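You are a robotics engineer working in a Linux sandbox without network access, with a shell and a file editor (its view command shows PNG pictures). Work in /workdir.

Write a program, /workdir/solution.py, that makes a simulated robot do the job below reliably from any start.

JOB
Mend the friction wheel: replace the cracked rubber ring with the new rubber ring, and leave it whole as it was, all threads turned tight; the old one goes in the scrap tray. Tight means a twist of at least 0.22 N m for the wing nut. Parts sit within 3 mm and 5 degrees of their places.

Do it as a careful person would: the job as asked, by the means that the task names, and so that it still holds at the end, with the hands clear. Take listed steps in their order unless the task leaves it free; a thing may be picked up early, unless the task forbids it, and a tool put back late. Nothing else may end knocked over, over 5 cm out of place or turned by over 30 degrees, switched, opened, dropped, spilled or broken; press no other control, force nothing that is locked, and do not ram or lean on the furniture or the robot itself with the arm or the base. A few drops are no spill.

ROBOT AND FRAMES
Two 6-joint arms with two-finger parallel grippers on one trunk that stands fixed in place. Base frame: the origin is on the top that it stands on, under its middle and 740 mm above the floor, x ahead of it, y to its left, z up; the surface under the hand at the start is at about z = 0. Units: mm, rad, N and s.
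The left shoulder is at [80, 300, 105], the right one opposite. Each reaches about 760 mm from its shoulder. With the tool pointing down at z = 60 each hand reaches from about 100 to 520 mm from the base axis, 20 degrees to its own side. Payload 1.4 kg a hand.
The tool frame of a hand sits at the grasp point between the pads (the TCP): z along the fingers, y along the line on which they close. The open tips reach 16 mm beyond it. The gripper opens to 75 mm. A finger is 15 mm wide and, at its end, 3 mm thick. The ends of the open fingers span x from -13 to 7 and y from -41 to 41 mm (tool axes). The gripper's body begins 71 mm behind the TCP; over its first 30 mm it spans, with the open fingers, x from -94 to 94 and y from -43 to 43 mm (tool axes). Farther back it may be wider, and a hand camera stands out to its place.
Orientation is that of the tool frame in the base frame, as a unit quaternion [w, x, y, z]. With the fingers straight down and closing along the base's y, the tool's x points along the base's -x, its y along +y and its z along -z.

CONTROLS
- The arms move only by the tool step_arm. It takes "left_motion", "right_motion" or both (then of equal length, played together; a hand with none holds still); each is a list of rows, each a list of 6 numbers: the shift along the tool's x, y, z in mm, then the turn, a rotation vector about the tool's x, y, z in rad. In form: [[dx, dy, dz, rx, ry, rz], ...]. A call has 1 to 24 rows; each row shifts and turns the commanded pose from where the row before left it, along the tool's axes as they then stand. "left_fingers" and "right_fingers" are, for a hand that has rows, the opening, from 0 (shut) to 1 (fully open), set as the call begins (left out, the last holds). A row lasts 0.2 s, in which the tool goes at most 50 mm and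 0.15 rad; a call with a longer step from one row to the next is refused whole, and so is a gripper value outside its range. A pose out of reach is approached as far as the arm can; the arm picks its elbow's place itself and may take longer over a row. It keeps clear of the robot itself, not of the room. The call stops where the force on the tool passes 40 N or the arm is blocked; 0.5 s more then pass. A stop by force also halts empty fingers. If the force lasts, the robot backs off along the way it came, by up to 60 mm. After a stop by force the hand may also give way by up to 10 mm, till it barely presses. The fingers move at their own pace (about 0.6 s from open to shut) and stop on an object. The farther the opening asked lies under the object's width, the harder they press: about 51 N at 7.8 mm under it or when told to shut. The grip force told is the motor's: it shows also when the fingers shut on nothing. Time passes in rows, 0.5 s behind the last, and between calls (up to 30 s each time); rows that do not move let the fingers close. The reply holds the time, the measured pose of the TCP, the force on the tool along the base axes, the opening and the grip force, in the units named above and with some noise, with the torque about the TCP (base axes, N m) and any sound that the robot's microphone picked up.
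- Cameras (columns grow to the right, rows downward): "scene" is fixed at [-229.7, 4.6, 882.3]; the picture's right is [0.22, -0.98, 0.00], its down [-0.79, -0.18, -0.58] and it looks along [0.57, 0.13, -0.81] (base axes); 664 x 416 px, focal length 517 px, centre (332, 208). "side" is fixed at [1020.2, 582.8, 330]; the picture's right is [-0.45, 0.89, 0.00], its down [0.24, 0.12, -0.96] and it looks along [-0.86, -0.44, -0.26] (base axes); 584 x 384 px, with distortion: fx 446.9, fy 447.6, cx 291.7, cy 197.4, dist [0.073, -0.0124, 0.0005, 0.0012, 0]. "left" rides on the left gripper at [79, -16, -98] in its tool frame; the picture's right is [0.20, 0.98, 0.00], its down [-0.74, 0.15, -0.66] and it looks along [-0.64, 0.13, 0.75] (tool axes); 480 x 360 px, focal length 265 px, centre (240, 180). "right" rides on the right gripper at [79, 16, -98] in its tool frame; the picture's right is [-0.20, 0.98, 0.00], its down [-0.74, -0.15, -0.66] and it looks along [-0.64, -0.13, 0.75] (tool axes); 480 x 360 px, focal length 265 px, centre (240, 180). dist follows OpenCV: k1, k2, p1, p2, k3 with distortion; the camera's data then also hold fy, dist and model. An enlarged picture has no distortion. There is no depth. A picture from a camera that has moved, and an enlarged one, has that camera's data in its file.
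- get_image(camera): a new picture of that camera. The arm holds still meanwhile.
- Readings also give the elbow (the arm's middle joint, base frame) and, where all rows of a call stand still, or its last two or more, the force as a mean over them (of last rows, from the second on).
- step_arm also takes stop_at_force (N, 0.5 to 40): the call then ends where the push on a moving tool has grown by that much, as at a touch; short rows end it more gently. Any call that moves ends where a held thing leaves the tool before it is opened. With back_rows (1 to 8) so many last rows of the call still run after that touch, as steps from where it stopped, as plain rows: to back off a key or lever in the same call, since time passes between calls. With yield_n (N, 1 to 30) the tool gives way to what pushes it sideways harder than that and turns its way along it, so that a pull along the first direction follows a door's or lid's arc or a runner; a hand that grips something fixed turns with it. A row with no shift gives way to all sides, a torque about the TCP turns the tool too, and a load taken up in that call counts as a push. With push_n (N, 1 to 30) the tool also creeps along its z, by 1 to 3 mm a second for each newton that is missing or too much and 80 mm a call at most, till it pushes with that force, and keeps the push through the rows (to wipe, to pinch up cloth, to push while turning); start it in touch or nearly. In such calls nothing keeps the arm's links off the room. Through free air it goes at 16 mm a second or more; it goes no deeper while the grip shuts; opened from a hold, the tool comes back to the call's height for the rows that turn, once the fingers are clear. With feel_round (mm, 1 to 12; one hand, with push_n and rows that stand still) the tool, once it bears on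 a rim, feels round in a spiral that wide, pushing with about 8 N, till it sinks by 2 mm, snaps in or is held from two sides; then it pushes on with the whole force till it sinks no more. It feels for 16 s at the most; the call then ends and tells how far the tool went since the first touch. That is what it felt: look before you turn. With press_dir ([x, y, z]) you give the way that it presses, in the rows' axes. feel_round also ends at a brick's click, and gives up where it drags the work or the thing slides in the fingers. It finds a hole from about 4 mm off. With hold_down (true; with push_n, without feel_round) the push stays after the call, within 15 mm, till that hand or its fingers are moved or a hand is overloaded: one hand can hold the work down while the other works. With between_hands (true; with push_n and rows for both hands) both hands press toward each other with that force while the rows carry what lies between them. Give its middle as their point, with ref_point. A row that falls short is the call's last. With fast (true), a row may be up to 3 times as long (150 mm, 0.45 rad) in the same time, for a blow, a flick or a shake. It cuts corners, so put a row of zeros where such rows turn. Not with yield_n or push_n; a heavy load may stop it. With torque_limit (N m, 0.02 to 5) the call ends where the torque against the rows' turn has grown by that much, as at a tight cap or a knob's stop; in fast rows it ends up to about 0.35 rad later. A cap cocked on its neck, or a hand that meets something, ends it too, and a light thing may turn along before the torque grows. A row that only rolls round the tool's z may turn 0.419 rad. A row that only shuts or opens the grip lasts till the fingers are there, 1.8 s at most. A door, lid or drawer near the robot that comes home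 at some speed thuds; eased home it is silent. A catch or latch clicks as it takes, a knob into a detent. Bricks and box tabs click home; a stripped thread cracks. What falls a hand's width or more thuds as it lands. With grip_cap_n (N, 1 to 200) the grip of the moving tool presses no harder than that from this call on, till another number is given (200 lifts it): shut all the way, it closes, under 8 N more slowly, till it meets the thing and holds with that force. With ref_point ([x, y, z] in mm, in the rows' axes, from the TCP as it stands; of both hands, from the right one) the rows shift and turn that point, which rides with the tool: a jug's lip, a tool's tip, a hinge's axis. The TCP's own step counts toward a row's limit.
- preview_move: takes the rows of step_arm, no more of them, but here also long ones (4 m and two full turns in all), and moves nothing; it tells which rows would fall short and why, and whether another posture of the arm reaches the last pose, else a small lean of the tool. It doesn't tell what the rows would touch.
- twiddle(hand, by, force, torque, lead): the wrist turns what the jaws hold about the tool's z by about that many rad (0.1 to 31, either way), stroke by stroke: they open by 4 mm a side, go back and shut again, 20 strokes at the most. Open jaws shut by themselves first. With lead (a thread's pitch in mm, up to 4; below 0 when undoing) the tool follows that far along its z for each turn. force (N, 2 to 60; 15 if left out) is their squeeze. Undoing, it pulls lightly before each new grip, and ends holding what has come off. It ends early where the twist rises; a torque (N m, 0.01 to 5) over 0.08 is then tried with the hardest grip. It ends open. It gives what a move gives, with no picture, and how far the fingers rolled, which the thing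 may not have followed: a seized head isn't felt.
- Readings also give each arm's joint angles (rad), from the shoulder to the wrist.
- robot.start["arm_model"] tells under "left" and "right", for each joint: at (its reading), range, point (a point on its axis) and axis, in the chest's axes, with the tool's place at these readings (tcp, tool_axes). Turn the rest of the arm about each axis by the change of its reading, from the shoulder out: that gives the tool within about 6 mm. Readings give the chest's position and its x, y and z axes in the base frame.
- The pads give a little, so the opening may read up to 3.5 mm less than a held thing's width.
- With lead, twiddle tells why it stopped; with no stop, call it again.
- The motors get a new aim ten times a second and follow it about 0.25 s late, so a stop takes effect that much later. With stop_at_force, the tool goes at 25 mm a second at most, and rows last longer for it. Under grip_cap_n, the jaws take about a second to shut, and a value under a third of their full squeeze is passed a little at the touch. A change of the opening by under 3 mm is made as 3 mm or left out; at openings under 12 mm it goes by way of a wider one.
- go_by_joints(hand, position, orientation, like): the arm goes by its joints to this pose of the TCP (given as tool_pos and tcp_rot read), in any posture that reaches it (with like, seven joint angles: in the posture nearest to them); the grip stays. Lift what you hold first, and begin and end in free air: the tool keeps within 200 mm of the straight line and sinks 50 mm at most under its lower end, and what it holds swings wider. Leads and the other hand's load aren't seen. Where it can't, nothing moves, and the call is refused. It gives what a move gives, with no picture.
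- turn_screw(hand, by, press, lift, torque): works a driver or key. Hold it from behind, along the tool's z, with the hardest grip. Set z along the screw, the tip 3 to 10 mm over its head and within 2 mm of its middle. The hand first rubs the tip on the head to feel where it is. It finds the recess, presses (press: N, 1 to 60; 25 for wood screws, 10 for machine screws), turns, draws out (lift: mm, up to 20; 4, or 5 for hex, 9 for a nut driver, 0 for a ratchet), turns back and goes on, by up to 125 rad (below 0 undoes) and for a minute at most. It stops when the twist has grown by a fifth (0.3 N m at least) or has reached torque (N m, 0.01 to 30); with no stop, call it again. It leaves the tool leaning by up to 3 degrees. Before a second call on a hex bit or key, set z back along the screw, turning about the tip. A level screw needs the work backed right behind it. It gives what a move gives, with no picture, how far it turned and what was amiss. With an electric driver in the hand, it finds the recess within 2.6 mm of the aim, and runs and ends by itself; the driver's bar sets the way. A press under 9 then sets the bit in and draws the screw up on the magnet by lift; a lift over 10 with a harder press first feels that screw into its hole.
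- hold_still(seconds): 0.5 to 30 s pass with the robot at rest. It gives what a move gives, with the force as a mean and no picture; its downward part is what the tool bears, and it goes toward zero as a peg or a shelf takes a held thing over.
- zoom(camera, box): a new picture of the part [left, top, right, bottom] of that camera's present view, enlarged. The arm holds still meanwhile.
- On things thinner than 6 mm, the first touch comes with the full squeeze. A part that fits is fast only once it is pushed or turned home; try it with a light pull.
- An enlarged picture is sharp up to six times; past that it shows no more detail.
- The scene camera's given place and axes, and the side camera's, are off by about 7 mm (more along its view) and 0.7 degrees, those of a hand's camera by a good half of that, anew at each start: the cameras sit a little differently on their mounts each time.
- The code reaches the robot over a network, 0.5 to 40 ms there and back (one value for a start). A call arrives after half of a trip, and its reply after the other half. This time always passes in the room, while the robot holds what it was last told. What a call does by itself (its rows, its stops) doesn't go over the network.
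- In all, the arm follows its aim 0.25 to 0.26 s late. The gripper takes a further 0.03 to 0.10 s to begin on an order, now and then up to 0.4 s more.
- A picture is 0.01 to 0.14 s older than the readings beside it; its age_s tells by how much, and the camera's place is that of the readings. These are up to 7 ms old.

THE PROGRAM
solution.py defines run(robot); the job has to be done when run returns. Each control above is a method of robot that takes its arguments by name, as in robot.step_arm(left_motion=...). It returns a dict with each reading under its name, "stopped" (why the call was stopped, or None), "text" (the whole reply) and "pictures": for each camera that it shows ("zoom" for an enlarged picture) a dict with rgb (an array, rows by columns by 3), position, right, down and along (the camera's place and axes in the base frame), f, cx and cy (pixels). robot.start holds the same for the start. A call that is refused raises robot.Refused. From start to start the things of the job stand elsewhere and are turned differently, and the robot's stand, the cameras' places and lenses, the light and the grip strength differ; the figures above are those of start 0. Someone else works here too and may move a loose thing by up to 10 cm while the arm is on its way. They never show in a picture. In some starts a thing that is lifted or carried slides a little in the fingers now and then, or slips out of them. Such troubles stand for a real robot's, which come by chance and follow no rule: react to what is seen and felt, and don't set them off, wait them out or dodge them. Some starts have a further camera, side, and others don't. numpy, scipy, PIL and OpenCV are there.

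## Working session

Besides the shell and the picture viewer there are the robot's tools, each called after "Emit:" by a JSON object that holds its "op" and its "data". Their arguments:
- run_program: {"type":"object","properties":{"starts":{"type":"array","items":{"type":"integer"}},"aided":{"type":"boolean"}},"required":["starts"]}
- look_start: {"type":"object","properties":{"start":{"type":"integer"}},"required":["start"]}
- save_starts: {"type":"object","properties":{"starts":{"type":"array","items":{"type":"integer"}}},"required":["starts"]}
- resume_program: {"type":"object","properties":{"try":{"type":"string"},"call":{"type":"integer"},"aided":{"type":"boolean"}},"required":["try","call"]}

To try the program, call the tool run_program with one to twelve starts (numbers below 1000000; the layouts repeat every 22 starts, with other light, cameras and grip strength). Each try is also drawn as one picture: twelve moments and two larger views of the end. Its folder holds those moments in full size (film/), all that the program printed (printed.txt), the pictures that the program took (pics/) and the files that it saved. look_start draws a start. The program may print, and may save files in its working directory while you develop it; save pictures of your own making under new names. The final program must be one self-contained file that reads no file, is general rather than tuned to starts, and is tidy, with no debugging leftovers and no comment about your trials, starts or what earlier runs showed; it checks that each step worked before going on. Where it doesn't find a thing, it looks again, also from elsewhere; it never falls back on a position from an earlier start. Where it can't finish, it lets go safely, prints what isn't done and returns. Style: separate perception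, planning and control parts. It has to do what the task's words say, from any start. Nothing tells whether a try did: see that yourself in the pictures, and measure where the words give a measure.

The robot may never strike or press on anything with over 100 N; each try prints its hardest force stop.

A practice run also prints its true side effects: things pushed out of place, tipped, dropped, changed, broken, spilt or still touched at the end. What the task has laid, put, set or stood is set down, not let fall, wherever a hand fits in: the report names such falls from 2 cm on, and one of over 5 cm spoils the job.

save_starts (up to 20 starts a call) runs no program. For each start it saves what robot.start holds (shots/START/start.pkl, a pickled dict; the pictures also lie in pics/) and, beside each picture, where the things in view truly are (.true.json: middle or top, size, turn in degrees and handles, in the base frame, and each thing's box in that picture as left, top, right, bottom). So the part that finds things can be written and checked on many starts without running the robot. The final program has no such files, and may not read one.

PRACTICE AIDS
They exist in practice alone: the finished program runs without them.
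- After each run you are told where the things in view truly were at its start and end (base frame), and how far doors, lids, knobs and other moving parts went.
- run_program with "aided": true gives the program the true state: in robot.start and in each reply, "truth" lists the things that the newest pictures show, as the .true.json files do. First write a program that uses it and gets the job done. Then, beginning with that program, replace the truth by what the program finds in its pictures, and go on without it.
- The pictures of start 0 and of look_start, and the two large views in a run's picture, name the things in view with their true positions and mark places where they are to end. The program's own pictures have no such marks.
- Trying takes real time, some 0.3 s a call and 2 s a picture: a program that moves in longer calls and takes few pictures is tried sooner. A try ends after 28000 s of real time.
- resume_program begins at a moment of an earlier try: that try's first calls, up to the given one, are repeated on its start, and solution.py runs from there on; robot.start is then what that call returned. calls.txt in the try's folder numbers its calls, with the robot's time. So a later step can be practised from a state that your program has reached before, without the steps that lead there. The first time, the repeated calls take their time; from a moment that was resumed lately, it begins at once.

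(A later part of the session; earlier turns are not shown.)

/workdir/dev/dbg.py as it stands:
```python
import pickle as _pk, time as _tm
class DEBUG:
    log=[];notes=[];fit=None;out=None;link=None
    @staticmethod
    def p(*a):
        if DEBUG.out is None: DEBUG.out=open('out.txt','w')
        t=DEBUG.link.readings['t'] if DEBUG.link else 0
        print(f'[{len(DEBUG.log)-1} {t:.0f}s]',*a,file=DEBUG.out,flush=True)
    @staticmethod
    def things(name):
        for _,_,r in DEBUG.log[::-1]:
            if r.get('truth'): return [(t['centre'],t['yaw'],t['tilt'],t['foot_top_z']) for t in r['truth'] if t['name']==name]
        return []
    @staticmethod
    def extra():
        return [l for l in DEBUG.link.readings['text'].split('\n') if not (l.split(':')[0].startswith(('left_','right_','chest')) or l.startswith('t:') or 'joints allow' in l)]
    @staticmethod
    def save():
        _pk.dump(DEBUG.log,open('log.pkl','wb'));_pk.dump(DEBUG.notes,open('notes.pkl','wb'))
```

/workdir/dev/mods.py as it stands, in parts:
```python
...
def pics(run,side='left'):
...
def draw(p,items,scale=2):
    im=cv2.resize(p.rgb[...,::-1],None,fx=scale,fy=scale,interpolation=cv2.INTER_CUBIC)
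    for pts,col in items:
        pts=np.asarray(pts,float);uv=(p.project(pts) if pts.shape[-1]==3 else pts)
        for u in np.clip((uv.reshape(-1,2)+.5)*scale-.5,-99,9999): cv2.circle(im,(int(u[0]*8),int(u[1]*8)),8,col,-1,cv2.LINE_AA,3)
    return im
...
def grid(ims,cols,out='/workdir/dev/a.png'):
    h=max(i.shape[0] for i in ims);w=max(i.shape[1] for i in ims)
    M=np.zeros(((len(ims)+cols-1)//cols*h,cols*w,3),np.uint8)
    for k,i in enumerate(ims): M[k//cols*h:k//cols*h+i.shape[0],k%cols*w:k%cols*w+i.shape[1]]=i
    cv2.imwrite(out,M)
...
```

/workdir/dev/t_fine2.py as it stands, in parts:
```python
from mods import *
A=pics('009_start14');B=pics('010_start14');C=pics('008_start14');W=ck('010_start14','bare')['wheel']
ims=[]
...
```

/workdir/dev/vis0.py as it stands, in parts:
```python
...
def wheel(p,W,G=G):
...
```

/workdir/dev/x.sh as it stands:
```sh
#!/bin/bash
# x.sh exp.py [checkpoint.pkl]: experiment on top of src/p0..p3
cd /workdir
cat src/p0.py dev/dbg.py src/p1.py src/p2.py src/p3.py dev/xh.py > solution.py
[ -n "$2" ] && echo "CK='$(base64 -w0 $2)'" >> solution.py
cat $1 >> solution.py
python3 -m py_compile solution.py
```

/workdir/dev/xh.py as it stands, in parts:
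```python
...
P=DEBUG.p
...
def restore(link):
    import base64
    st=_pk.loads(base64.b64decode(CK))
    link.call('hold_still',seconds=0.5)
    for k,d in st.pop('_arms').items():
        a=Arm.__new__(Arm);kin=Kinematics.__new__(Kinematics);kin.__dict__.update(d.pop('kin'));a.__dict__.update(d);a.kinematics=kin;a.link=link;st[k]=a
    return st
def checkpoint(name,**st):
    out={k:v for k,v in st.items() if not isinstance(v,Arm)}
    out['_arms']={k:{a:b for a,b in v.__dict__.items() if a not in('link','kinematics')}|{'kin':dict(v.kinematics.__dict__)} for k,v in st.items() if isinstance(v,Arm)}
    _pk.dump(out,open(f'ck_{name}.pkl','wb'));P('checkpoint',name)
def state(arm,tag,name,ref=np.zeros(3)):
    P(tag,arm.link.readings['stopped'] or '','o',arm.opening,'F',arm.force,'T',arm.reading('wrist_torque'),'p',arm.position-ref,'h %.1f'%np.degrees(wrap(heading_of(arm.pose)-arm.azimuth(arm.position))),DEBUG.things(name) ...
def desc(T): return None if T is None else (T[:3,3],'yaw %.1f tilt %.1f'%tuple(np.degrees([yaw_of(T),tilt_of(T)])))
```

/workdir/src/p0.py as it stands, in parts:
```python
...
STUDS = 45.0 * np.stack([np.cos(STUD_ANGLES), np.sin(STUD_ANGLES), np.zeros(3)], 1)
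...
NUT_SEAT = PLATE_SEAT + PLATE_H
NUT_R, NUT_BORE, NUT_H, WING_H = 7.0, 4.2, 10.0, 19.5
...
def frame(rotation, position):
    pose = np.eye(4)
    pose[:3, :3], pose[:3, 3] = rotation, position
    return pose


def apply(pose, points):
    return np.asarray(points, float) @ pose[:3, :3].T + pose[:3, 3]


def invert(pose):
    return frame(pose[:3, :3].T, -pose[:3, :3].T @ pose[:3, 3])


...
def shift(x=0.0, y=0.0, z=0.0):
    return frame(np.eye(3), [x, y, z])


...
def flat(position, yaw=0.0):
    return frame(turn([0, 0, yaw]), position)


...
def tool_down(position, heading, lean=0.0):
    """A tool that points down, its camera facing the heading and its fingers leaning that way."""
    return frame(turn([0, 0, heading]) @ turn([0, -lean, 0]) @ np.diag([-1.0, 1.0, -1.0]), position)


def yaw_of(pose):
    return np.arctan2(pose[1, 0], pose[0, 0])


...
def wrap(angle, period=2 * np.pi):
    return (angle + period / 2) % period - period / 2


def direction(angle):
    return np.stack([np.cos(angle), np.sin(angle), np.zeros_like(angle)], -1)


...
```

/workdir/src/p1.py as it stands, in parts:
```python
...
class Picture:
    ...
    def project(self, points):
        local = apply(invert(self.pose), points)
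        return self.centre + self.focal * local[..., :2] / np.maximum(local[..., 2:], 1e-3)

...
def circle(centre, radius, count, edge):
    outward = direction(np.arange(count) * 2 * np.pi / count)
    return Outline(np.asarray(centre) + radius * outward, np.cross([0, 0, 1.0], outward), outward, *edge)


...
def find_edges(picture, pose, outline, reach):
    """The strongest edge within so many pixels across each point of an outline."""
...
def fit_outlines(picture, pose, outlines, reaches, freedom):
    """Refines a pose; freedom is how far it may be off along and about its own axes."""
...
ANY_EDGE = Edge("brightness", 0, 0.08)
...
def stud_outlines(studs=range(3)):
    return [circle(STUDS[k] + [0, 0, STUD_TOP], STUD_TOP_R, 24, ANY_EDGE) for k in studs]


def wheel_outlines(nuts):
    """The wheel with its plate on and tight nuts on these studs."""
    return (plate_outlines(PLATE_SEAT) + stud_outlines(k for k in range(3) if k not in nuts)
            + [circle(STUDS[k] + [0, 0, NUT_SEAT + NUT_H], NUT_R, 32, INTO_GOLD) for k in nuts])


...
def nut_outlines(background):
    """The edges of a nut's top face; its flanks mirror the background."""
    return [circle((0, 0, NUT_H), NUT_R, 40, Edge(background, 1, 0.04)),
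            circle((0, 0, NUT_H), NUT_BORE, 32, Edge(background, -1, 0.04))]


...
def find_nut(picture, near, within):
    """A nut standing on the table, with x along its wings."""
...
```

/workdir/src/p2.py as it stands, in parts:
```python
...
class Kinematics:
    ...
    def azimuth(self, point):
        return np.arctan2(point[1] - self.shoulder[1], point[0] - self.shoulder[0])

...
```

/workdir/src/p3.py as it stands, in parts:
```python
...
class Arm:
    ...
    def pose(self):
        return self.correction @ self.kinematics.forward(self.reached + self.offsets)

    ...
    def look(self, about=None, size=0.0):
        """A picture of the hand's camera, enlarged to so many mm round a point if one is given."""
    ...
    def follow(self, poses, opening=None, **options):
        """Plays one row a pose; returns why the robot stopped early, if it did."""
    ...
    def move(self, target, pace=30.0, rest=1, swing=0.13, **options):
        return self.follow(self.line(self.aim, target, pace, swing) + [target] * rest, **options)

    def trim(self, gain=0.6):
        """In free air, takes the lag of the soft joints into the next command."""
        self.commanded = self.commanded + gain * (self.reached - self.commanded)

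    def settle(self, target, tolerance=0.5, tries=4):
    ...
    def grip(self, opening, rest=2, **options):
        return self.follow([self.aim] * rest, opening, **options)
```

View /workdir/dev/a.png

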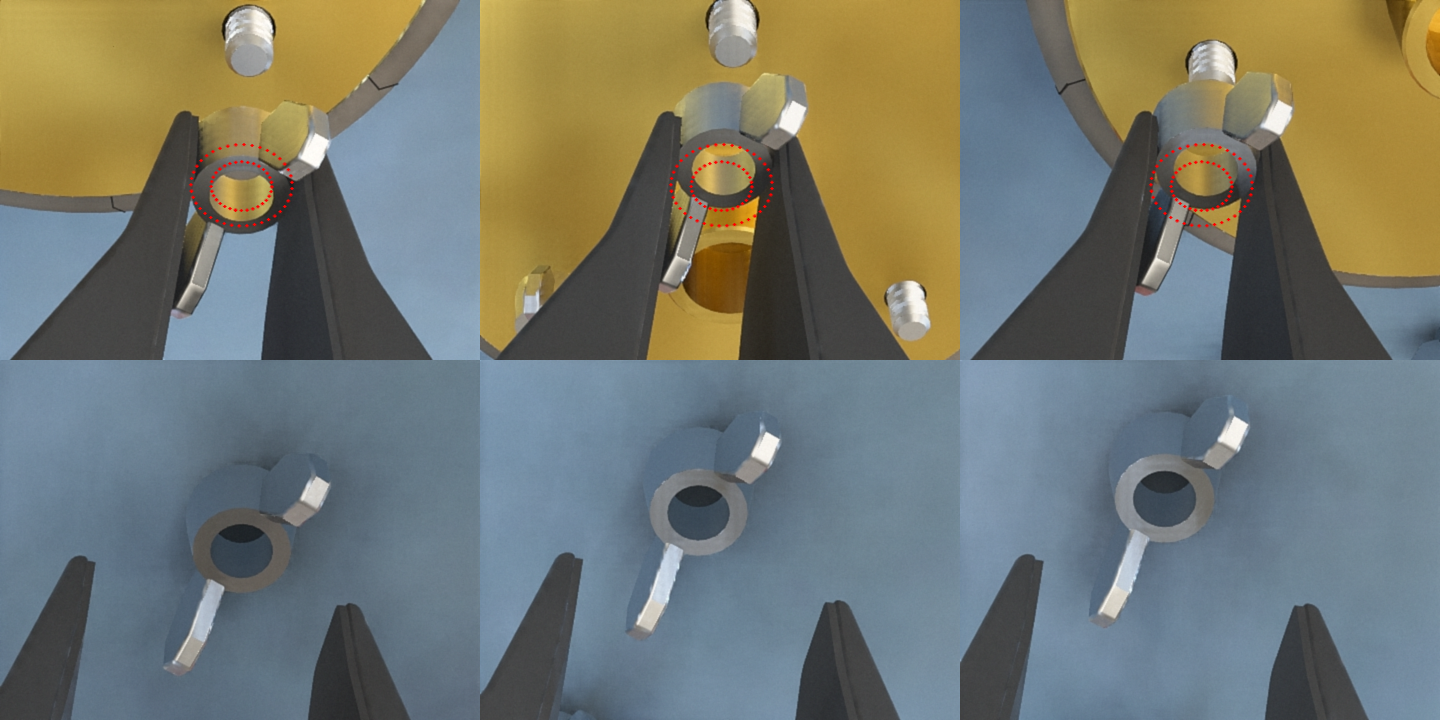

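```bash
cd /workdir && cat > dev/x8.py <<'E'
def resight(arm,wheel,outlines,pic=None):
    p=pic or arm.look(apply(wheel,[0,0,48.]),85)
    f=fit_outlines(p,wheel,outlines,[8,4,2],[3,3,3,.01,.01,.01])
    d=(wheel@invert(f.pose)@arm.pose)[:3,3]-arm.position
    P('resight',f.support,f.seen,d)
    arm.correction=shift(*d)@arm.correction
FLIP=frame(np.diag([-1.,1,-1]),[0,0,0])
def main(link):
    S=restore(link);arm,wheel,spots=S['arm'],S['wheel'],S['spots'];c=wheel[:3,3]
    arm.trim(1)
    def nutnear():
        p=arm.position+[11,-3,0]
        return min(DEBUG.things('wing nut'),key=lambda t:np.linalg.norm(np.array(t[0][:2])-p[:2]))
    k=0
    q=spots[k];a=arm.azimuth(q)
    arm.move(shift(z=15)@arm.aim,rest=0)
    arm.move(tool_down(q+[0,0,100],a),opening=32,rest=0);arm.move(tool_down(q+[0,0,50],a))
    nut=find_nut(arm.look(q+[0,0,10],35),q,15);P('nut',desc(nut),nutnear())
    hd=a+wrap(yaw_of(nut)-a,np.pi)
    G=lambda h:tool_down(nut[:3,3]+[0,0,h],hd)
    arm.move(G(42));nut=find_nut(arm.look(q+[0,0,10],25),nut[:3,3],8);P('nut',desc(nut))
    f=fit_outlines(DEBUG.fit[0],nut,nut_outlines('blueness'),[3,2],[5,5,5,0,0,0]);P('free',desc(f.pose),f.support)
    hd=a+wrap(yaw_of(nut)-a,np.pi)
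    arm.move(G(20),pace=10);arm.settle(G(19),0.7);state(arm,'at',nutnear)
    arm.look(q+[0,0,10],20)
    arm.grip(0,rest=3);state(arm,'grip',nutnear)
    held=invert(arm.pose)@nut;P('held',held[:3,3])
    arm.move(G(95),pace=20,rest=0)
    s=apply(wheel,STUDS[k]);az=arm.azimuth(s)
    start=az+np.radians(110)
    arm.move(tool_down(s+[0,0,95],start));state(arm,'over',nutnear,s)
    resight(arm,wheel,wheel_outlines([]))
    p=arm.look(apply(arm.pose,[0,0,12]),20)
    held=shift(held[0,3],0,held[2,3])@FLIP
    outl=[circle((0,0,NUT_H),NUT_R,40,ANY_EDGE),circle((0,0,NUT_H),NUT_BORE,32,ANY_EDGE)]
    f=fit_outlines(p,arm.pose@held,outl,[10,5,2],[2,0.5,0.5,0,0,0]);P('in hand',(invert(arm.pose)@f.pose)[:3,3],f.support,f.seen)
    g=fit_outlines(p,f.pose,outl,[3,2],[5,5,5,0,0,0]);P('free',(invert(arm.pose)@g.pose)[:3,3],g.support)
    held=invert(arm.pose)@f.pose
    T=lambda h,hd:flat(s+[0,0,h],hd)@invert(held)
    arm.move(T(63,start),pace=12);arm.settle(T(61,start),0.5);state(arm,'hover',nutnear,s)
    arm.look(apply(arm.pose,[0,0,16]),20)
    checkpoint('hov',held=held,**S)
    for h in (58,55,52,49):
        arm.move(T(h,start),rest=0);state(arm,'down%d'%h,nutnear,s);P('   nut at',apply(arm.pose@held,[0,0,0])-s)
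    arm.look(apply(arm.pose,[0,0,16]),20)
    for d in (55,0,-55,-110):
        arm.move(T(49,az+np.radians(d)),rest=0,swing=0.2);state(arm,'turn%d'%d,nutnear,s);P('   nut at',apply(arm.pose@held,[0,0,0])-s)
    arm.look(apply(arm.pose,[0,0,16]),20)
    end=az-np.radians(110)
    for h in (58,62,66):
        arm.move(T(h,end),rest=0);state(arm,'pull%d'%h,nutnear,s);P('   nut at',apply(arm.pose@held,[0,0,0])-s)
    arm.move(T(56,end),rest=0)
    checkpoint('started',held=held,**S)
E
dev/x.sh dev/x8.py runs/011_start14/ck_seated.pkl
```

```text
(no output)
```

Emit:
{"op": "resume_program", "data": {"try": "011_start14", "call": 285, "aided": true}}

```text
start 14: the program ran to its end; ended at 499 s after 35 calls; force stops 0; side effects: fw nut2 is still touched; picture: runs/012_start14/film.png
truly, at the start (base frame, mm): new rubber ring middle [207.0, -81.0, 8.0], turned 91.0 degrees; clamp plate middle [332.0, 92.0, 56.0], turned -135.0 degrees; wing nut middle [301.0, 60.0, 59.0], turned -135.0 degrees; wing nut middle [376.0, 80.0, 59.0], turned -135.0 degrees; wing nut middle [321.0, 135.0, 59.0], turned -135.0 degrees; cracked rubber ring middle [332.0, 92.0, 38.0], turned -135.0 degrees; scrap top [599.0, 260.0, 4.0], turned -146.0 degrees; scrap tray middle [599.0, 260.0, 15.0], turned -146.0 degrees; leaflet middle [624.0, -67.0, 133.0], turned -137.0 degrees
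truly, at the end (base frame, mm): new rubber ring middle [333.0, 91.0, 38.0], turned 118.0 degrees; clamp plate middle [333.0, 92.0, 56.0], turned -135.0 degrees; wing nut middle [381.0, 223.0, 10.0], turned -32.0 degrees; wing nut middle [318.0, 232.0, 10.0], turned -34.0 degrees; wing nut middle [321.0, 135.0, 66.0], turned -144.0 degrees; cracked rubber ring middle [595.0, 256.0, 12.0], turned -91.0 degrees; scrap top [599.0, 260.0, 4.0], turned -146.0 degrees; scrap tray middle [599.0, 260.0, 15.0], turned -146.0 degrees; leaflet middle [624.0, -67.0, 133.0], turned -137.0 degrees
```

```bash
cd /workdir && cut -c1-230 runs/012_start14/out.txt; tail -2 runs/012_start14/calls.txt; cd dev && python3 - <<'E'
from mods import *
C=pics('012_start14')
grid([p.rgb[...,::-1] for p in C],4)
E
```

```text
[5 471s] nut (array([420.55, 200.04,   0.  ]), 'yaw 144.0 tilt 0.0') ([432.0, 196.0, 10.0], -37.0, 0, [0.0, 20.0])
[7 473s] nut (array([420.39, 198.3 ,   0.  ]), 'yaw 144.0 tilt 0.0')
[7 473s] free (array([422.24, 197.35,  -3.46]), 'yaw 144.0 tilt 0.0') [34 26]
[12 477s] at  o 32.3 F [ 0.1  0.4 -0.7] T [-0.02, -0.03, -0.02] p [420.15 198.27  17.55] h -20.3 ([432.0, 196.0, 10.0], -37.0, 0, [0.0, 20.0]) 
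[14 479s] grip  o 15.3 F [-0.1  0.  -0.9] T [0.03, 0.03, 0.01] p [420.67 197.77  17.68] h -20.2 ([432.0, 196.0, 10.0], -37.0, 0, [0.0, 20.0]) 
[14 479s] held [ 0.49  0.27 17.68]
[16 484s] over  o 15.3 F [ 0.2 -0.1  0.3] T [-0.01, 0.01, -0.04] p [ 0.81  0.48 92.14] h 109.8 ([322.0, 136.0, 86.0], 77.0, 1, [76.0, 96.0]) 
[17 484s] resight [66 36 29 13  0 13] [85 48 48 24  0 24] [0.83 0.81 1.55]
[18 484s] in hand [ 0.13 -0.03 17.89] [ 6 15] [25 32]
[18 484s] free [-0.14  0.07 18.24] [ 7 14]
[20 486s] hover  o 15.3 F [ 1.7 -0.7  0.4] T [-0.02, -0.03, 0.0] p [ 0.08 -0.07 78.74] h 110.2 ([320.0, 133.0, 71.0], 76.0, 0, [61.0, 81.0]) 
[21 486s] checkpoint hov
[22 487s] down58  o 15.3 F [-0.1 -0.1 -0.2] T [0.01, -0.02, 0.03] p [ 0.27 -0.52 76.72] h 110.2 ([321.0, 133.0, 69.0], 76.0, 0, [59.0, 79.0]) 
[22 487s]    nut at [ 0.21 -0.67 58.83]
[23 488s] down55  o 15.3 F [ 0.  -1.1  3. ] T [0.07, 0.07, 0.02] p [ 0.35 -0.32 76.08] h 110.2 ([321.0, 133.0, 69.0], 76.0, 0, [59.0, 79.0]) 
[23 488s]    nut at [ 0.35 -0.47 58.19]
[24 489s] down52  o 15.3 F [0.2 0.1 5.2] T [0.06, 0.04, -0.03] p [ 0.35 -0.23 75.98] h 110.1 ([321.0, 133.0, 69.0], 76.0, 1, [59.0, 79.0]) 
[24 489s]    nut at [ 0.44 -0.43 58.09]
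[25 489s] down49  o 15.3 F [-0.3  0.9  7.4] T [0.11, 0.03, -0.01] p [ 0.35 -0.52 75.66] h 110.2 ([321.0, 133.0, 69.0], 76.0, 1, [59.0, 79.0]) 
[25 489s]    nut at [ 0.46 -0.75 57.77]
[27 491s] turn55  o 15.3 F [-1.3  1.5  4. ] T [0.0, -0.04, -0.01] p [-1.84 -0.36 76.27] h 55.7 ([318.0, 134.0, 69.0], 22.0, 1, [59.0, 79.0]) 
[27 491s]    nut at [-1.95 -0.78 58.38]
[28 492s] turn0  o 15.3 F [0.5 0.4 5.9] T [-0.01, -0.01, 0.03] p [-1.02  1.88 76.87] h 0.7 ([319.0, 137.0, 69.0], -32.0, 1, [59.0, 79.0]) 
[28 492s]    nut at [-1.15  1.8  58.98]
[29 494s] turn-55  o 15.3 F [ 0.7 -1.8  6. ] T [-0.01, 0.04, 0.06] p [ 0.63 -0.08 74.41] h -54.3 ([321.0, 135.0, 66.0], -88.0, 0, [56.0, 76.0]) 
[29 494s]    nut at [ 0.62  0.05 56.52]
[30 496s] turn-110  o 15.3 F [0.3 0.7 5.7] T [0.03, 0.14, 0.05] p [ 0.95  1.43 73.97] h -109.6 ([321.0, 135.0, 66.0], -143.0, 0, [56.0, 76.0]) 
[30 496s]    nut at [ 1.16  1.58 56.09]
[32 496s] pull58  o 15.3 F [ 0.3  0.5 -3.2] T [0.05, 0.0, 0.05] p [ 0.26  1.14 74.2 ] h -109.6 ([321.0, 135.0, 66.0], -143.0, 0, [56.0, 76.0]) 
[32 496s]    nut at [ 0.43  1.31 56.31]
[33 497s] pull62  o 15.3 F [-0.6  1.8 -6.4] T [-0.09, -0.15, 0.02] p [-0.04  1.35 74.36] h -109.6 ([321.0, 135.0, 66.0], -143.0, 0, [56.0, 76.0]) 
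[33 497s]    nut at [ 0.05  1.61 56.47]
[34 498s] pull66  o 15.3 F [ 0.5  0.7 -7.9] T [0.01, -0.09, 0.03] p [-0.28  1.51 74.48] h -109.8 ([321.0, 135.0, 66.0], -144.0, 0, [56.0, 76.0]) 
[34 498s]    nut at [-0.25  1.74 56.59]
[35 499s] checkpoint started
[35 499s] real 57.36392402648926
319 498.0 s step_arm
320 498.8 s step_arm
```

View /workdir/dev/a.png

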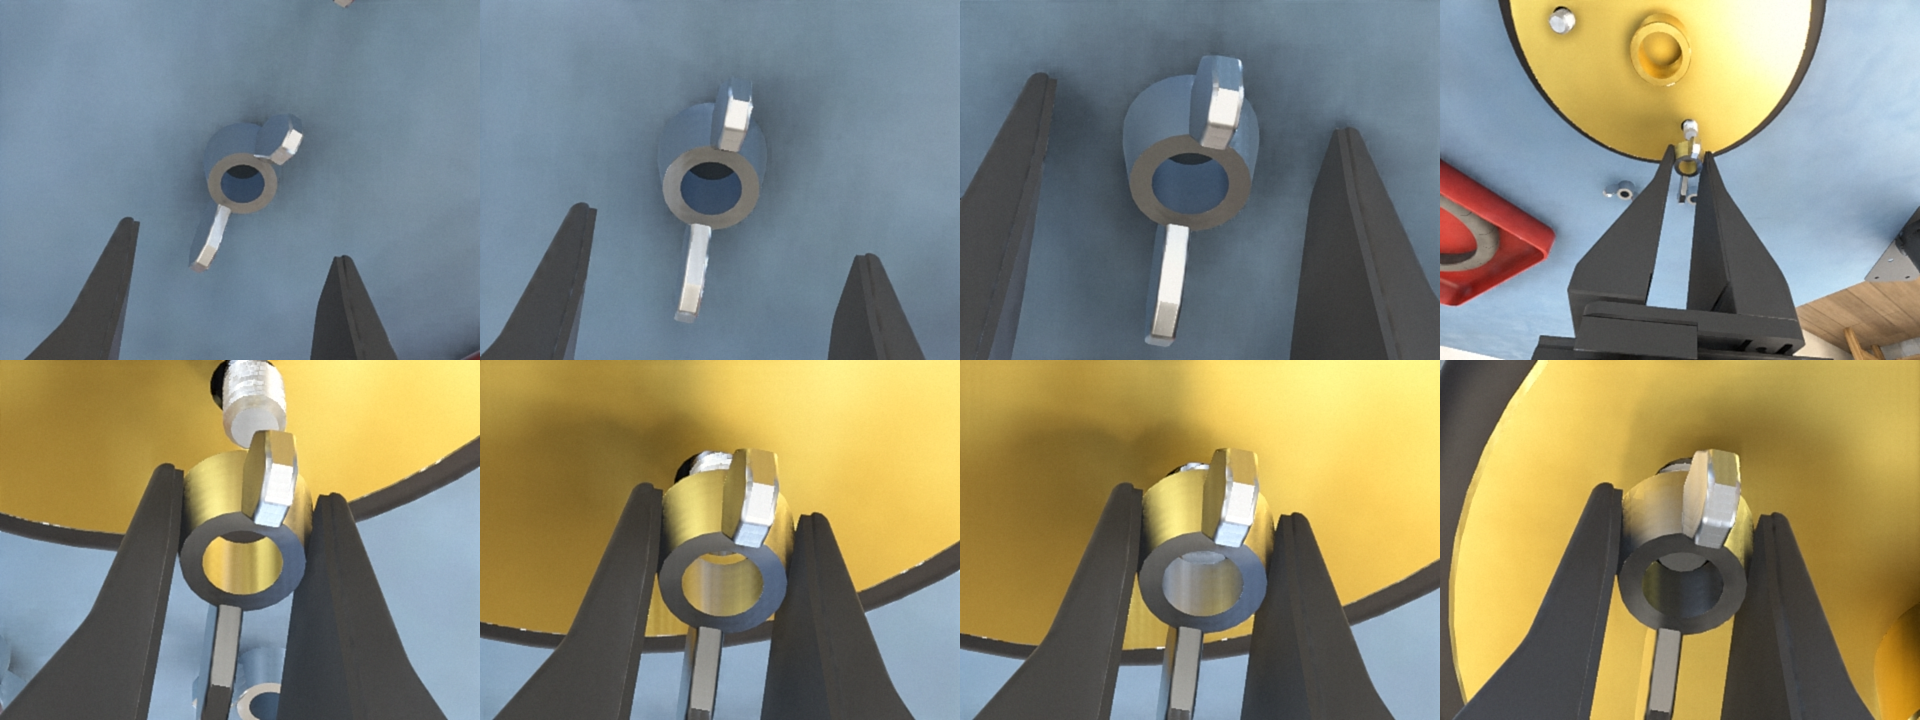

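```bash
cd /workdir && grep -n "" runs/012_start14/calls.txt | sed -n 303,310p; cat > dev/x9.py <<'E'
def main(link):
    S=restore(link);arm,wheel,spots,held=S['arm'],S['wheel'],S['spots'],S['held'];c=wheel[:3,3]
    def nutnear():
        p=arm.position+[11,-3,0]
        return min(DEBUG.things('wing nut'),key=lambda t:np.linalg.norm(np.array(t[0][:2])-p[:2]))
    k=0
    s=apply(wheel,STUDS[k]);az=arm.azimuth(s)
    start=az+np.radians(110)
    T=lambda h,hd,d=(0,0):flat(s+[*d,h],hd)@invert(held)
    for d in [(8,0,0),(-8,0,0),(0,8,0),(0,-8,0),(0,0,10),(0,0,-10)]:
        arm.move(T(80+d[2],start,d[:2]),rest=0);arm.move(T(80,start))
        p=arm.look(s+[0,0,58],20)
        f=fit_outlines(p,wheel,stud_outlines([k]),[12,6,3],[3,3,0,0,0,0])
        P(d,'stud seen',apply(f.pose,STUDS[k])-s,f.support,'nut',apply(arm.pose@held,[0,0,0])-s,nutnear())
    for d in [(2,0),(0,-2.5),(-2.5,2.5)]:
        arm.move(T(63,start,d),pace=12);arm.settle(T(62,start,d),0.8);state(arm,'hover',nutnear,s)
        arm.follow([arm.aim]*2,push_n=5,feel_round=4);state(arm,'felt',nutnear,s)
        arm.commanded=arm.reached
        arm.move(shift(z=8)@arm.aim);state(arm,'up',nutnear,s);arm.trim(1)
        arm.move(T(63,start,d),pace=12);arm.settle(T(62,start,d),0.8);state(arm,'hover',nutnear,s)
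        arm.move(T(52,start,d),pace=4,rest=0);state(arm,'down',nutnear,s)
        t=np.arange(1,23)/22
        arm.follow([T(52,start,np.array(d)+(1.5+3.5*u)*direction(u*5*np.pi)[:2]) for u in t]+[T(52,start,d)]);state(arm,'spiral',nutnear,s)
        arm.move(T(66,start,d));state(arm,'up',nutnear,s);arm.trim(1)
E
dev/x.sh dev/x9.py runs/012_start14/ck_hov.pkl
```

```text
303:303 484.3 s zoom
304:304 485.5 s step_arm
305:305 486.2 s step_arm
306:306 486.3 s zoom
307:307 487.1 s step_arm
308:308 487.8 s step_arm
309:309 488.6 s step_arm
310:310 489.3 s step_arm
```

Emit:
{"op": "resume_program", "data": {"try": "012_start14", "call": 306, "aided": true}}

```text
start 14: the program ran to its end; ended at 597 s after 61 calls; force stops 0; side effects: fw nut2 is still touched; picture: runs/013_start14/film.png
truly, at the start (base frame, mm): new rubber ring middle [207.0, -81.0, 8.0], turned 91.0 degrees; clamp plate middle [332.0, 92.0, 56.0], turned -135.0 degrees; wing nut middle [301.0, 60.0, 59.0], turned -135.0 degrees; wing nut middle [376.0, 80.0, 59.0], turned -135.0 degrees; wing nut middle [321.0, 135.0, 59.0], turned -135.0 degrees; cracked rubber ring middle [332.0, 92.0, 38.0], turned -135.0 degrees; scrap top [599.0, 260.0, 4.0], turned -146.0 degrees; scrap tray middle [599.0, 260.0, 15.0], turned -146.0 degrees; leaflet middle [624.0, -67.0, 133.0], turned -137.0 degrees
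truly, at the end (base frame, mm): new rubber ring middle [333.0, 91.0, 38.0], turned 118.0 degrees; clamp plate middle [333.0, 92.0, 56.0], turned -135.0 degrees; wing nut middle [381.0, 223.0, 10.0], turned -32.0 degrees; wing nut middle [318.0, 232.0, 10.0], turned -34.0 degrees; wing nut middle [316.0, 136.0, 77.0], turned 78.0 degrees; cracked rubber ring middle [595.0, 256.0, 12.0], turned -91.0 degrees; scrap top [599.0, 260.0, 4.0], turned -146.0 degrees; scrap tray middle [599.0, 260.0, 15.0], turned -146.0 degrees; leaflet middle [624.0, -67.0, 133.0], turned -137.0 degrees
```

```bash
cd /workdir && cut -c1-330 runs/013_start14/out.txt
```

```text
[4 489s] (8, 0, 0) stud seen [ 0.03 -0.89  0.  ] [7] nut [ 1.26 -0.47 78.15] ([322.0, 134.0, 88.0], 77.0, 0, [78.0, 98.0])
[7 491s] (-8, 0, 0) stud seen [0.43 0.16 0.  ] [6] nut [-1.53  0.74 78.4 ] ([318.0, 134.0, 89.0], 76.0, 0, [79.0, 99.0])
[10 493s] (0, 8, 0) stud seen [-0.32  0.3   0.  ] [10] nut [-1.98  1.64 77.63] ([319.0, 136.0, 88.0], 77.0, 0, [78.0, 98.0])
[13 494s] (0, -8, 0) stud seen [0.19 0.2  0.  ] [7] nut [ 0.25 -0.17 77.74] ([320.0, 133.0, 88.0], 76.0, 0, [78.0, 98.0])
[16 496s] (0, 0, 10) stud seen [ 0.23 -0.04  0.  ] [7] nut [ 0.27  0.12 80.04] ([320.0, 133.0, 91.0], 76.0, 0, [81.0, 101.0])
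[19 498s] (0, 0, -10) stud seen [0.15 0.21 0.  ] [8] nut [-0.12  0.79 77.79] ([320.0, 134.0, 88.0], 76.0, 0, [78.0, 98.0])
[22 501s] hover  o 15.3 F [0.2 0.  0.1] T [0.01, 0.02, 0.01] p [ 1.68  0.31 79.45] h 109.9 ([322.0, 134.0, 72.0], 76.0, 0, [62.0, 82.0]) 
[23 518s] felt  o 15.3 F [-0.2  0.5  7.1] T [0.03, 0.06, -0.01] p [ 1.86 -0.31 75.73] h 109.0 ([323.0, 133.0, 69.0], 76.0, 2, [58.0, 80.0]) ['the left tool went since the first touch: [-0.1, 0.2, 0.1]']
[24 519s] up  o 15.3 F [-2.1  0.2 -0.9] T [-0.07, -0.08, -0.01] p [-0.11  2.06 73.12] h 109.4 ([321.0, 135.0, 66.0], 77.0, 0, [56.0, 76.0]) 
[28 522s] hover  o 15.3 F [ 0.4 -0.7  0.3] T [0.08, 0.0, 0.02] p [ 1.78  0.56 79.67] h 109.5 ([322.0, 134.0, 72.0], 77.0, 1, [62.0, 82.0]) 
[29 523s] down  o 15.3 F [0.7 0.  3.9] T [0.06, 0.12, -0.01] p [-0.01  1.2  73.48] h 109.5 ([321.0, 135.0, 66.0], 77.0, 0, [56.0, 76.0]) 
[30 529s] spiral  o 15.3 F [-1.9  1.2  1. ] T [-0.03, -0.03, -0.01] p [-0.41  1.05 73.14] h 109.6 ([321.0, 135.0, 66.0], 77.0, 0, [56.0, 76.0]) 
[31 530s] up  o 15.3 F [-0.2  0.  -0.7] T [0.04, -0.04, 0.01] p [ 1.91 -0.07 81.96] h 109.5 ([324.0, 134.0, 74.0], 77.0, 0, [64.0, 84.0]) 
[36 534s] hover  o 15.3 F [-0.8  0.4 -0.1] T [-0.01, 0.04, 0.04] p [-0.49 -1.87 77.94] h 110.3 ([320.0, 132.0, 70.0], 78.0, 1, [60.0, 81.0]) 
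[37 551s] felt  o 15.3 F [-1.2  1.1  6.4] T [0.01, 0.04, 0.0] p [ 0.98 -2.22 75.31] h 109.3 ([322.0, 130.0, 69.0], 77.0, 2, [59.0, 80.0]) ['the left tool went since the first touch: [-0.6, -0.4, 0.0]']
[38 552s] up  o 15.3 F [ 0.5 -1.   1.8] T [-0.04, 0.02, -0.02] p [-0.45 -0.38 75.94] h 110.0 ([321.0, 132.0, 69.0], 78.0, 1, [59.0, 79.0]) 
[43 556s] hover  o 15.3 F [-1.1  0.8  0.5] T [-0.01, 0.0, 0.0] p [ 0.05 -2.6  80.41] h 110.3 ([321.0, 132.0, 73.0], 78.0, 2, [62.0, 84.0]) 
[44 557s] down  o 15.3 F [1.  0.1 4.1] T [0.07, 0.03, -0.03] p [ 1.11 -3.28 76.21] h 110.4 ([322.0, 130.0, 69.0], 78.0, 1, [58.0, 79.0]) 
[45 563s] spiral  o 15.3 F [-1.3  1.7  1.8] T [-0.02, 0.03, -0.01] p [ 0.82 -4.42 75.61] h 110.7 ([322.0, 129.0, 69.0], 78.0, 1, [59.0, 79.0]) 
[46 564s] up  o 15.3 F [ 0.6  1.1 -0.9] T [-0.02, 0.0, 0.02] p [ 0.55 -4.4  86.34] h 110.7 ([322.0, 129.0, 79.0], 78.0, 1, [69.0, 89.0]) 
[51 568s] hover  o 15.3 F [-1.3  0.1  0.5] T [0.01, 0.02, 0.02] p [-2.75  2.53 80.26] h 109.8 ([318.0, 136.0, 73.0], 78.0, 1, [62.0, 83.0]) 
[52 585s] felt  o 15.4 F [2. 2. 7.] T [0.03, 0.12, -0.05] p [-0.31  0.53 71.42] h 109.7 ([321.0, 135.0, 66.0], 78.0, 0, [56.0, 76.0]) ['the left tool went since the first touch: [2.7, -0.6, -4.3]']
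[53 586s] up  o 15.4 F [0.3 2.3 1.3] T [0.0, 0.07, -0.05] p [-0.3   0.36 71.78] h 109.8 ([321.0, 135.0, 66.0], 78.0, 0, [56.0, 76.0]) 
[58 590s] hover  o 15.4 F [-0.5 -0.4 -0.8] T [0.02, 0.02, -0.01] p [-4.34  2.92 81.1 ] h 110.1 ([316.0, 136.0, 75.0], 78.0, 0, [65.0, 85.0]) 
[59 591s] down  o 15.4 F [0.4 0.4 4.5] T [0.03, 0.0, 0.02] p [-3.4  2.  74.6] h 110.2 ([317.0, 136.0, 69.0], 78.0, 0, [59.0, 79.0]) 
[60 596s] spiral  o 15.4 F [-1.2  1.3  4.3] T [-0.05, -0.03, -0.03] p [-3.09  1.37 74.45] h 110.0 ([318.0, 136.0, 69.0], 78.0, 1, [59.0, 79.0]) 
[61 597s] up  o 15.4 F [-0.3  0.3 -0.3] T [0.0, 0.01, 0.02] p [-4.58  1.43 83.24] h 110.2 ([316.0, 136.0, 77.0], 78.0, 1, [67.0, 88.0]) 
[61 597s] real 213.8434019088745
```

```bash
cd /workdir/dev && python3 - <<'E'
from mods import *
st=pickle.load(open('/workdir/runs/012_start14/ck_hov.pkl','rb'));W=st['wheel'];held=st['held']
C=pics('013_start14');D=pics('012_start14')
ims=[]
for p in (C[1],D[5],D[6],D[7]):
    outl=[circle((0,0,NUT_H),NUT_R,40,ANY_EDGE),circle((0,0,NUT_H),NUT_BORE,32,ANY_EDGE),circle((0,0,0),NUT_R,40,ANY_EDGE)]
    ims.append(draw(p,[(apply(p.tool@held,o.points),(0,0,255)) for o in outl]+[(apply(W,o.points),(0,255,0)) for o in stud_outlines([0])+[circle(STUDS[0]+[0,0,NUT_SEAT],4,32,ANY_EDGE)]],2))
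grid(ims,2)
E
```

```text
(no output)
```

View /workdir/dev/a.png

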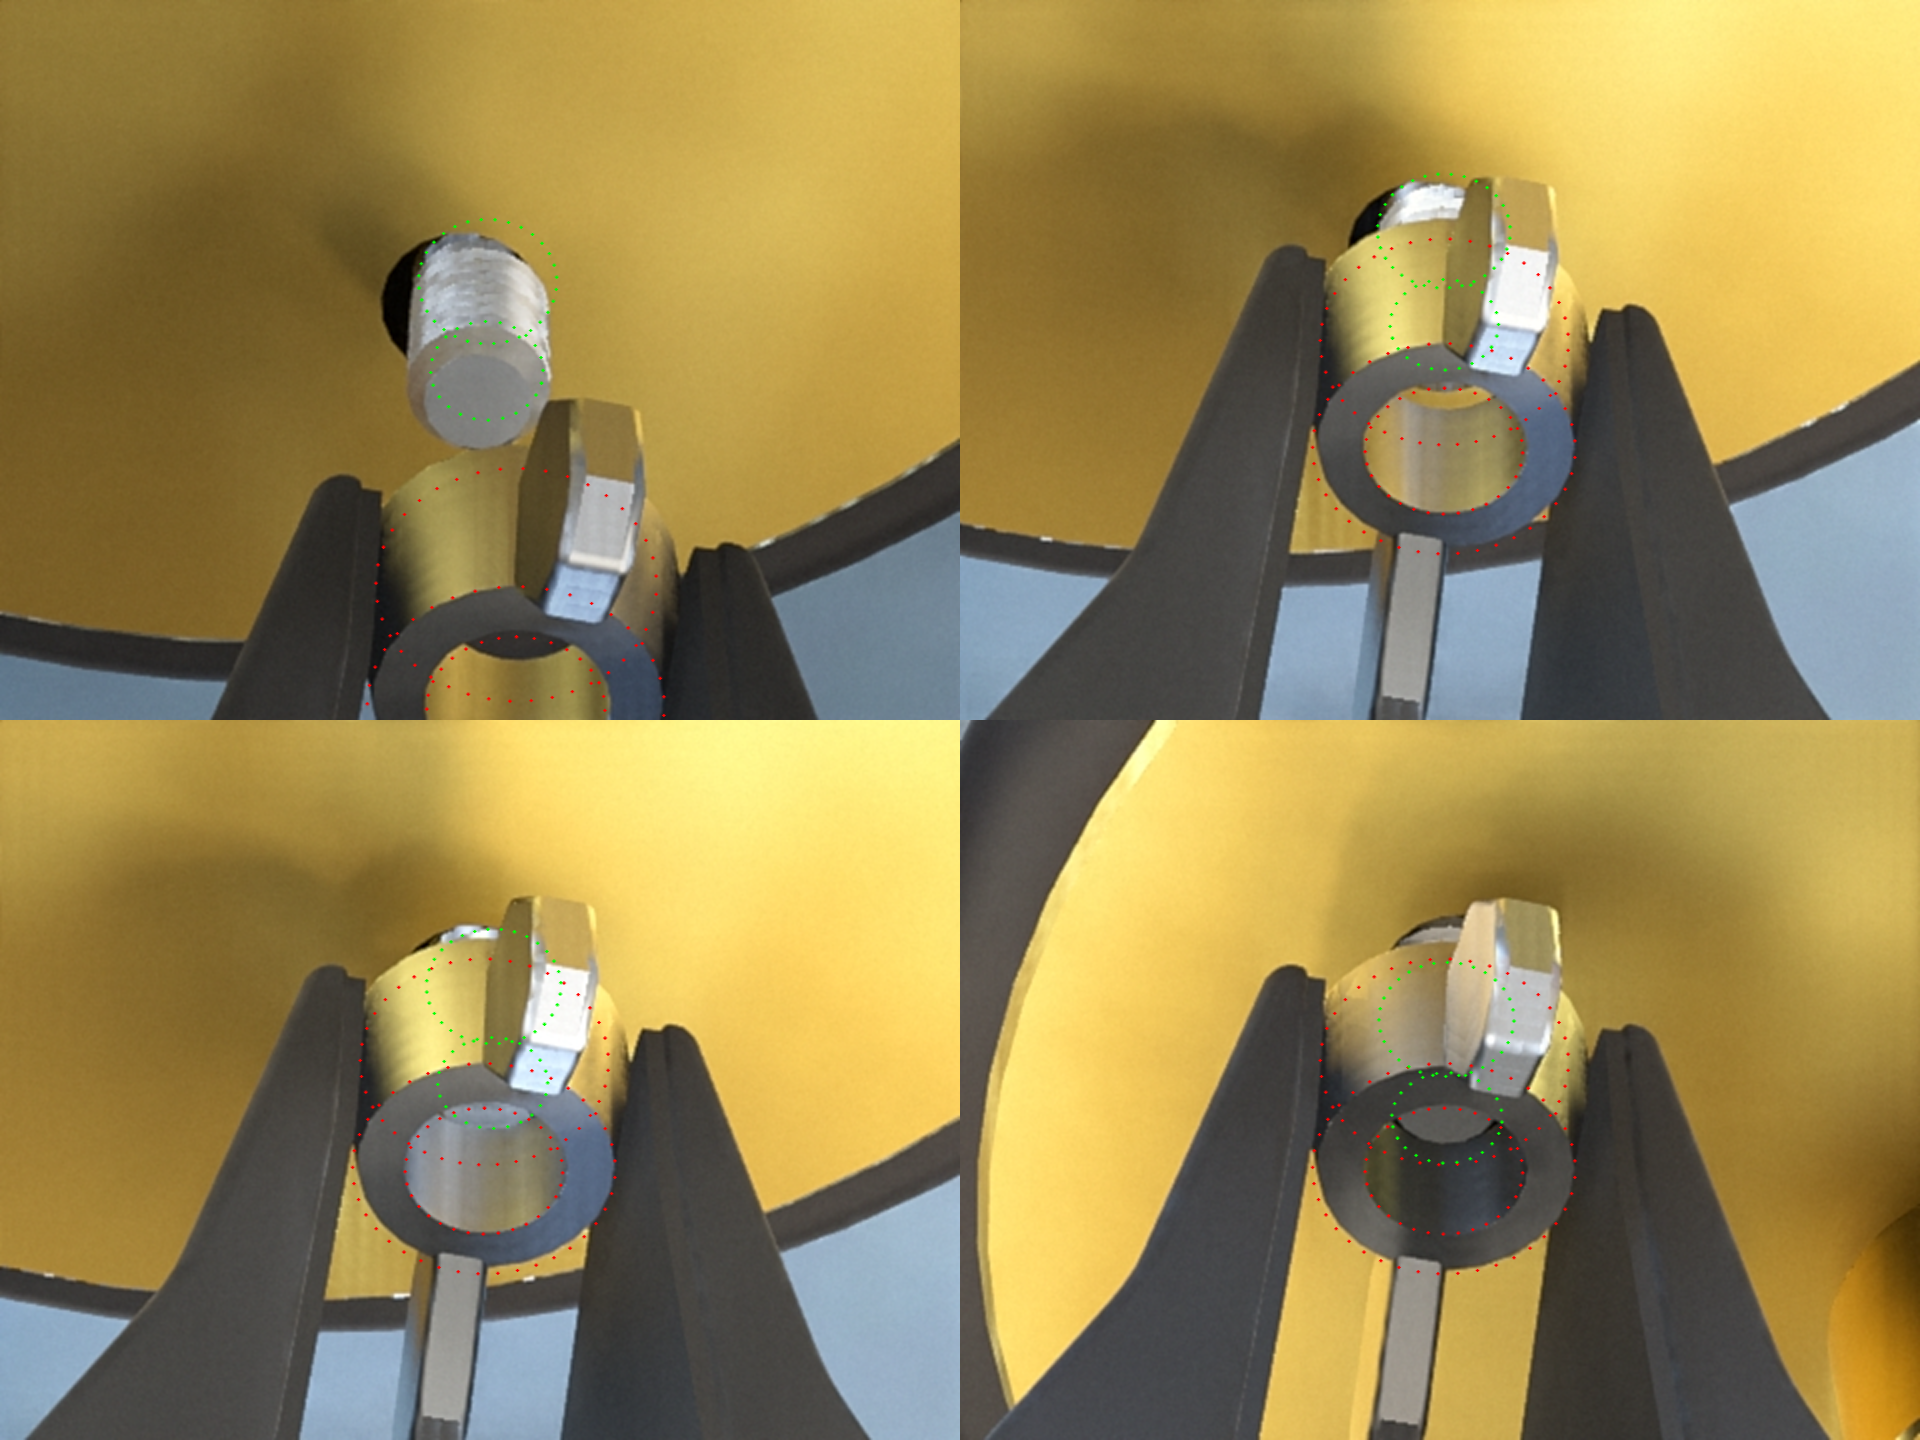

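```bash
cd /workdir/dev && cat > t_nut.py <<'E'
from mods import *
st=pickle.load(open('/workdir/runs/012_start14/ck_hov.pkl','rb'));W=st['wheel'];held=st['held']
C=pics('013_start14');D=pics('012_start14');E=pics('008_start14')
def edgefit(p,pose,make,x0,reaches=(6,3,2)):
    x=np.array(x0,float)
    for reach in reaches:
        os_=make(x);m=[find_edges(p,pose,o,reach) for o in os_]
        found,edges,normals=(np.concatenate([k[i] for k in m]) for i in(1,2,3))
        f=lambda x:(((p.project(apply(pose,np.concatenate([o.points for o in make(x)])))-edges)*normals).sum(1))[found]
        r=least_squares(f,x,loss='cauchy',f_scale=0.4);x=r.x
    return x,(abs(r.fun)<0.7).sum(),len(found)
for p in D[4:8]:
    print('held',edgefit(p,p.tool@held,lambda x:[circle((x[0],x[1],NUT_H),x[2],80,ANY_EDGE),circle((x[0],x[1],NUT_H),x[3],60,ANY_EDGE)],[0,0,6.85,4.2]))
for z in (0,-1.5,-3):
  for p in D[0:3]:
    c=np.array([420.4,198.5,z])+np.array([.53,-.27,0])*-z
    f=fit_outlines(p,flat(c),nut_outlines('blueness'),[12,6,3],[3,3,0,0,0,0]).pose
    print('table',z,f[:3,3],edgefit(p,f,lambda x:[circle((x[0],x[1],NUT_H),x[2],80,ANY_EDGE),circle((x[0],x[1],NUT_H),x[3],60,ANY_EDGE)],[0,0,6.85,4.2]))
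ims=[]
for p in C[:3]+[E[2],E[6],E[10]]:
    g=np.clip(p.goldness*300,0,255).astype(np.uint8);b=np.clip((p.blueness+0.6)*300,0,255).astype(np.uint8)
    ims+=[np.vstack([p.rgb[60:300,120:360,::-1],cv2.cvtColor(g,cv2.COLOR_GRAY2BGR)[60:300,120:360],cv2.cvtColor(b,cv2.COLOR_GRAY2BGR)[60:300,120:360]])]
grid(ims,6)
E
python3 t_nut.py
```

```text
held (array([-0.25,  0.03,  6.72,  4.38]), np.int64(90), 140)
held (array([-0.23,  0.03,  6.76,  4.36]), np.int64(81), 140)
held (array([-0.26,  0.03,  6.73,  4.36]), np.int64(82), 140)
held (array([-0.06,  0.06,  6.75,  4.34]), np.int64(79), 140)
table 0 [420.52 200.05   0.  ] (array([-0.05,  0.01,  6.77,  4.23]), np.int64(89), 140)
table 0 [420.39 198.29   0.  ] (array([-0.04, -0.01,  6.78,  4.27]), np.int64(95), 140)
table 0 [419.89 198.64   0.  ] (array([-0.03, -0.02,  6.74,  4.29]), np.int64(80), 140)
table -1.5 [421.38 200.01  -1.5 ] (array([-0.04,  0.01,  6.85,  4.28]), np.int64(88), 140)
table -1.5 [421.22 197.89  -1.5 ] (array([-0.05,  0.  ,  6.85,  4.32]), np.int64(96), 140)
table -1.5 [420.91 198.19  -1.5 ] (array([-0.02, -0.03,  6.84,  4.35]), np.int64(80), 140)
table -3 [422.24 199.96  -3.  ] (array([-0.03,  0.  ,  6.92,  4.32]), np.int64(88), 140)
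table -3 [422.   197.47  -3.  ] (array([-0.  ,  0.02,  6.93,  4.36]), np.int64(95), 140)
table -3 [421.94 197.64  -3.  ] (array([-0.02,  0.05,  6.94,  4.42]), np.int64(80), 140)
```

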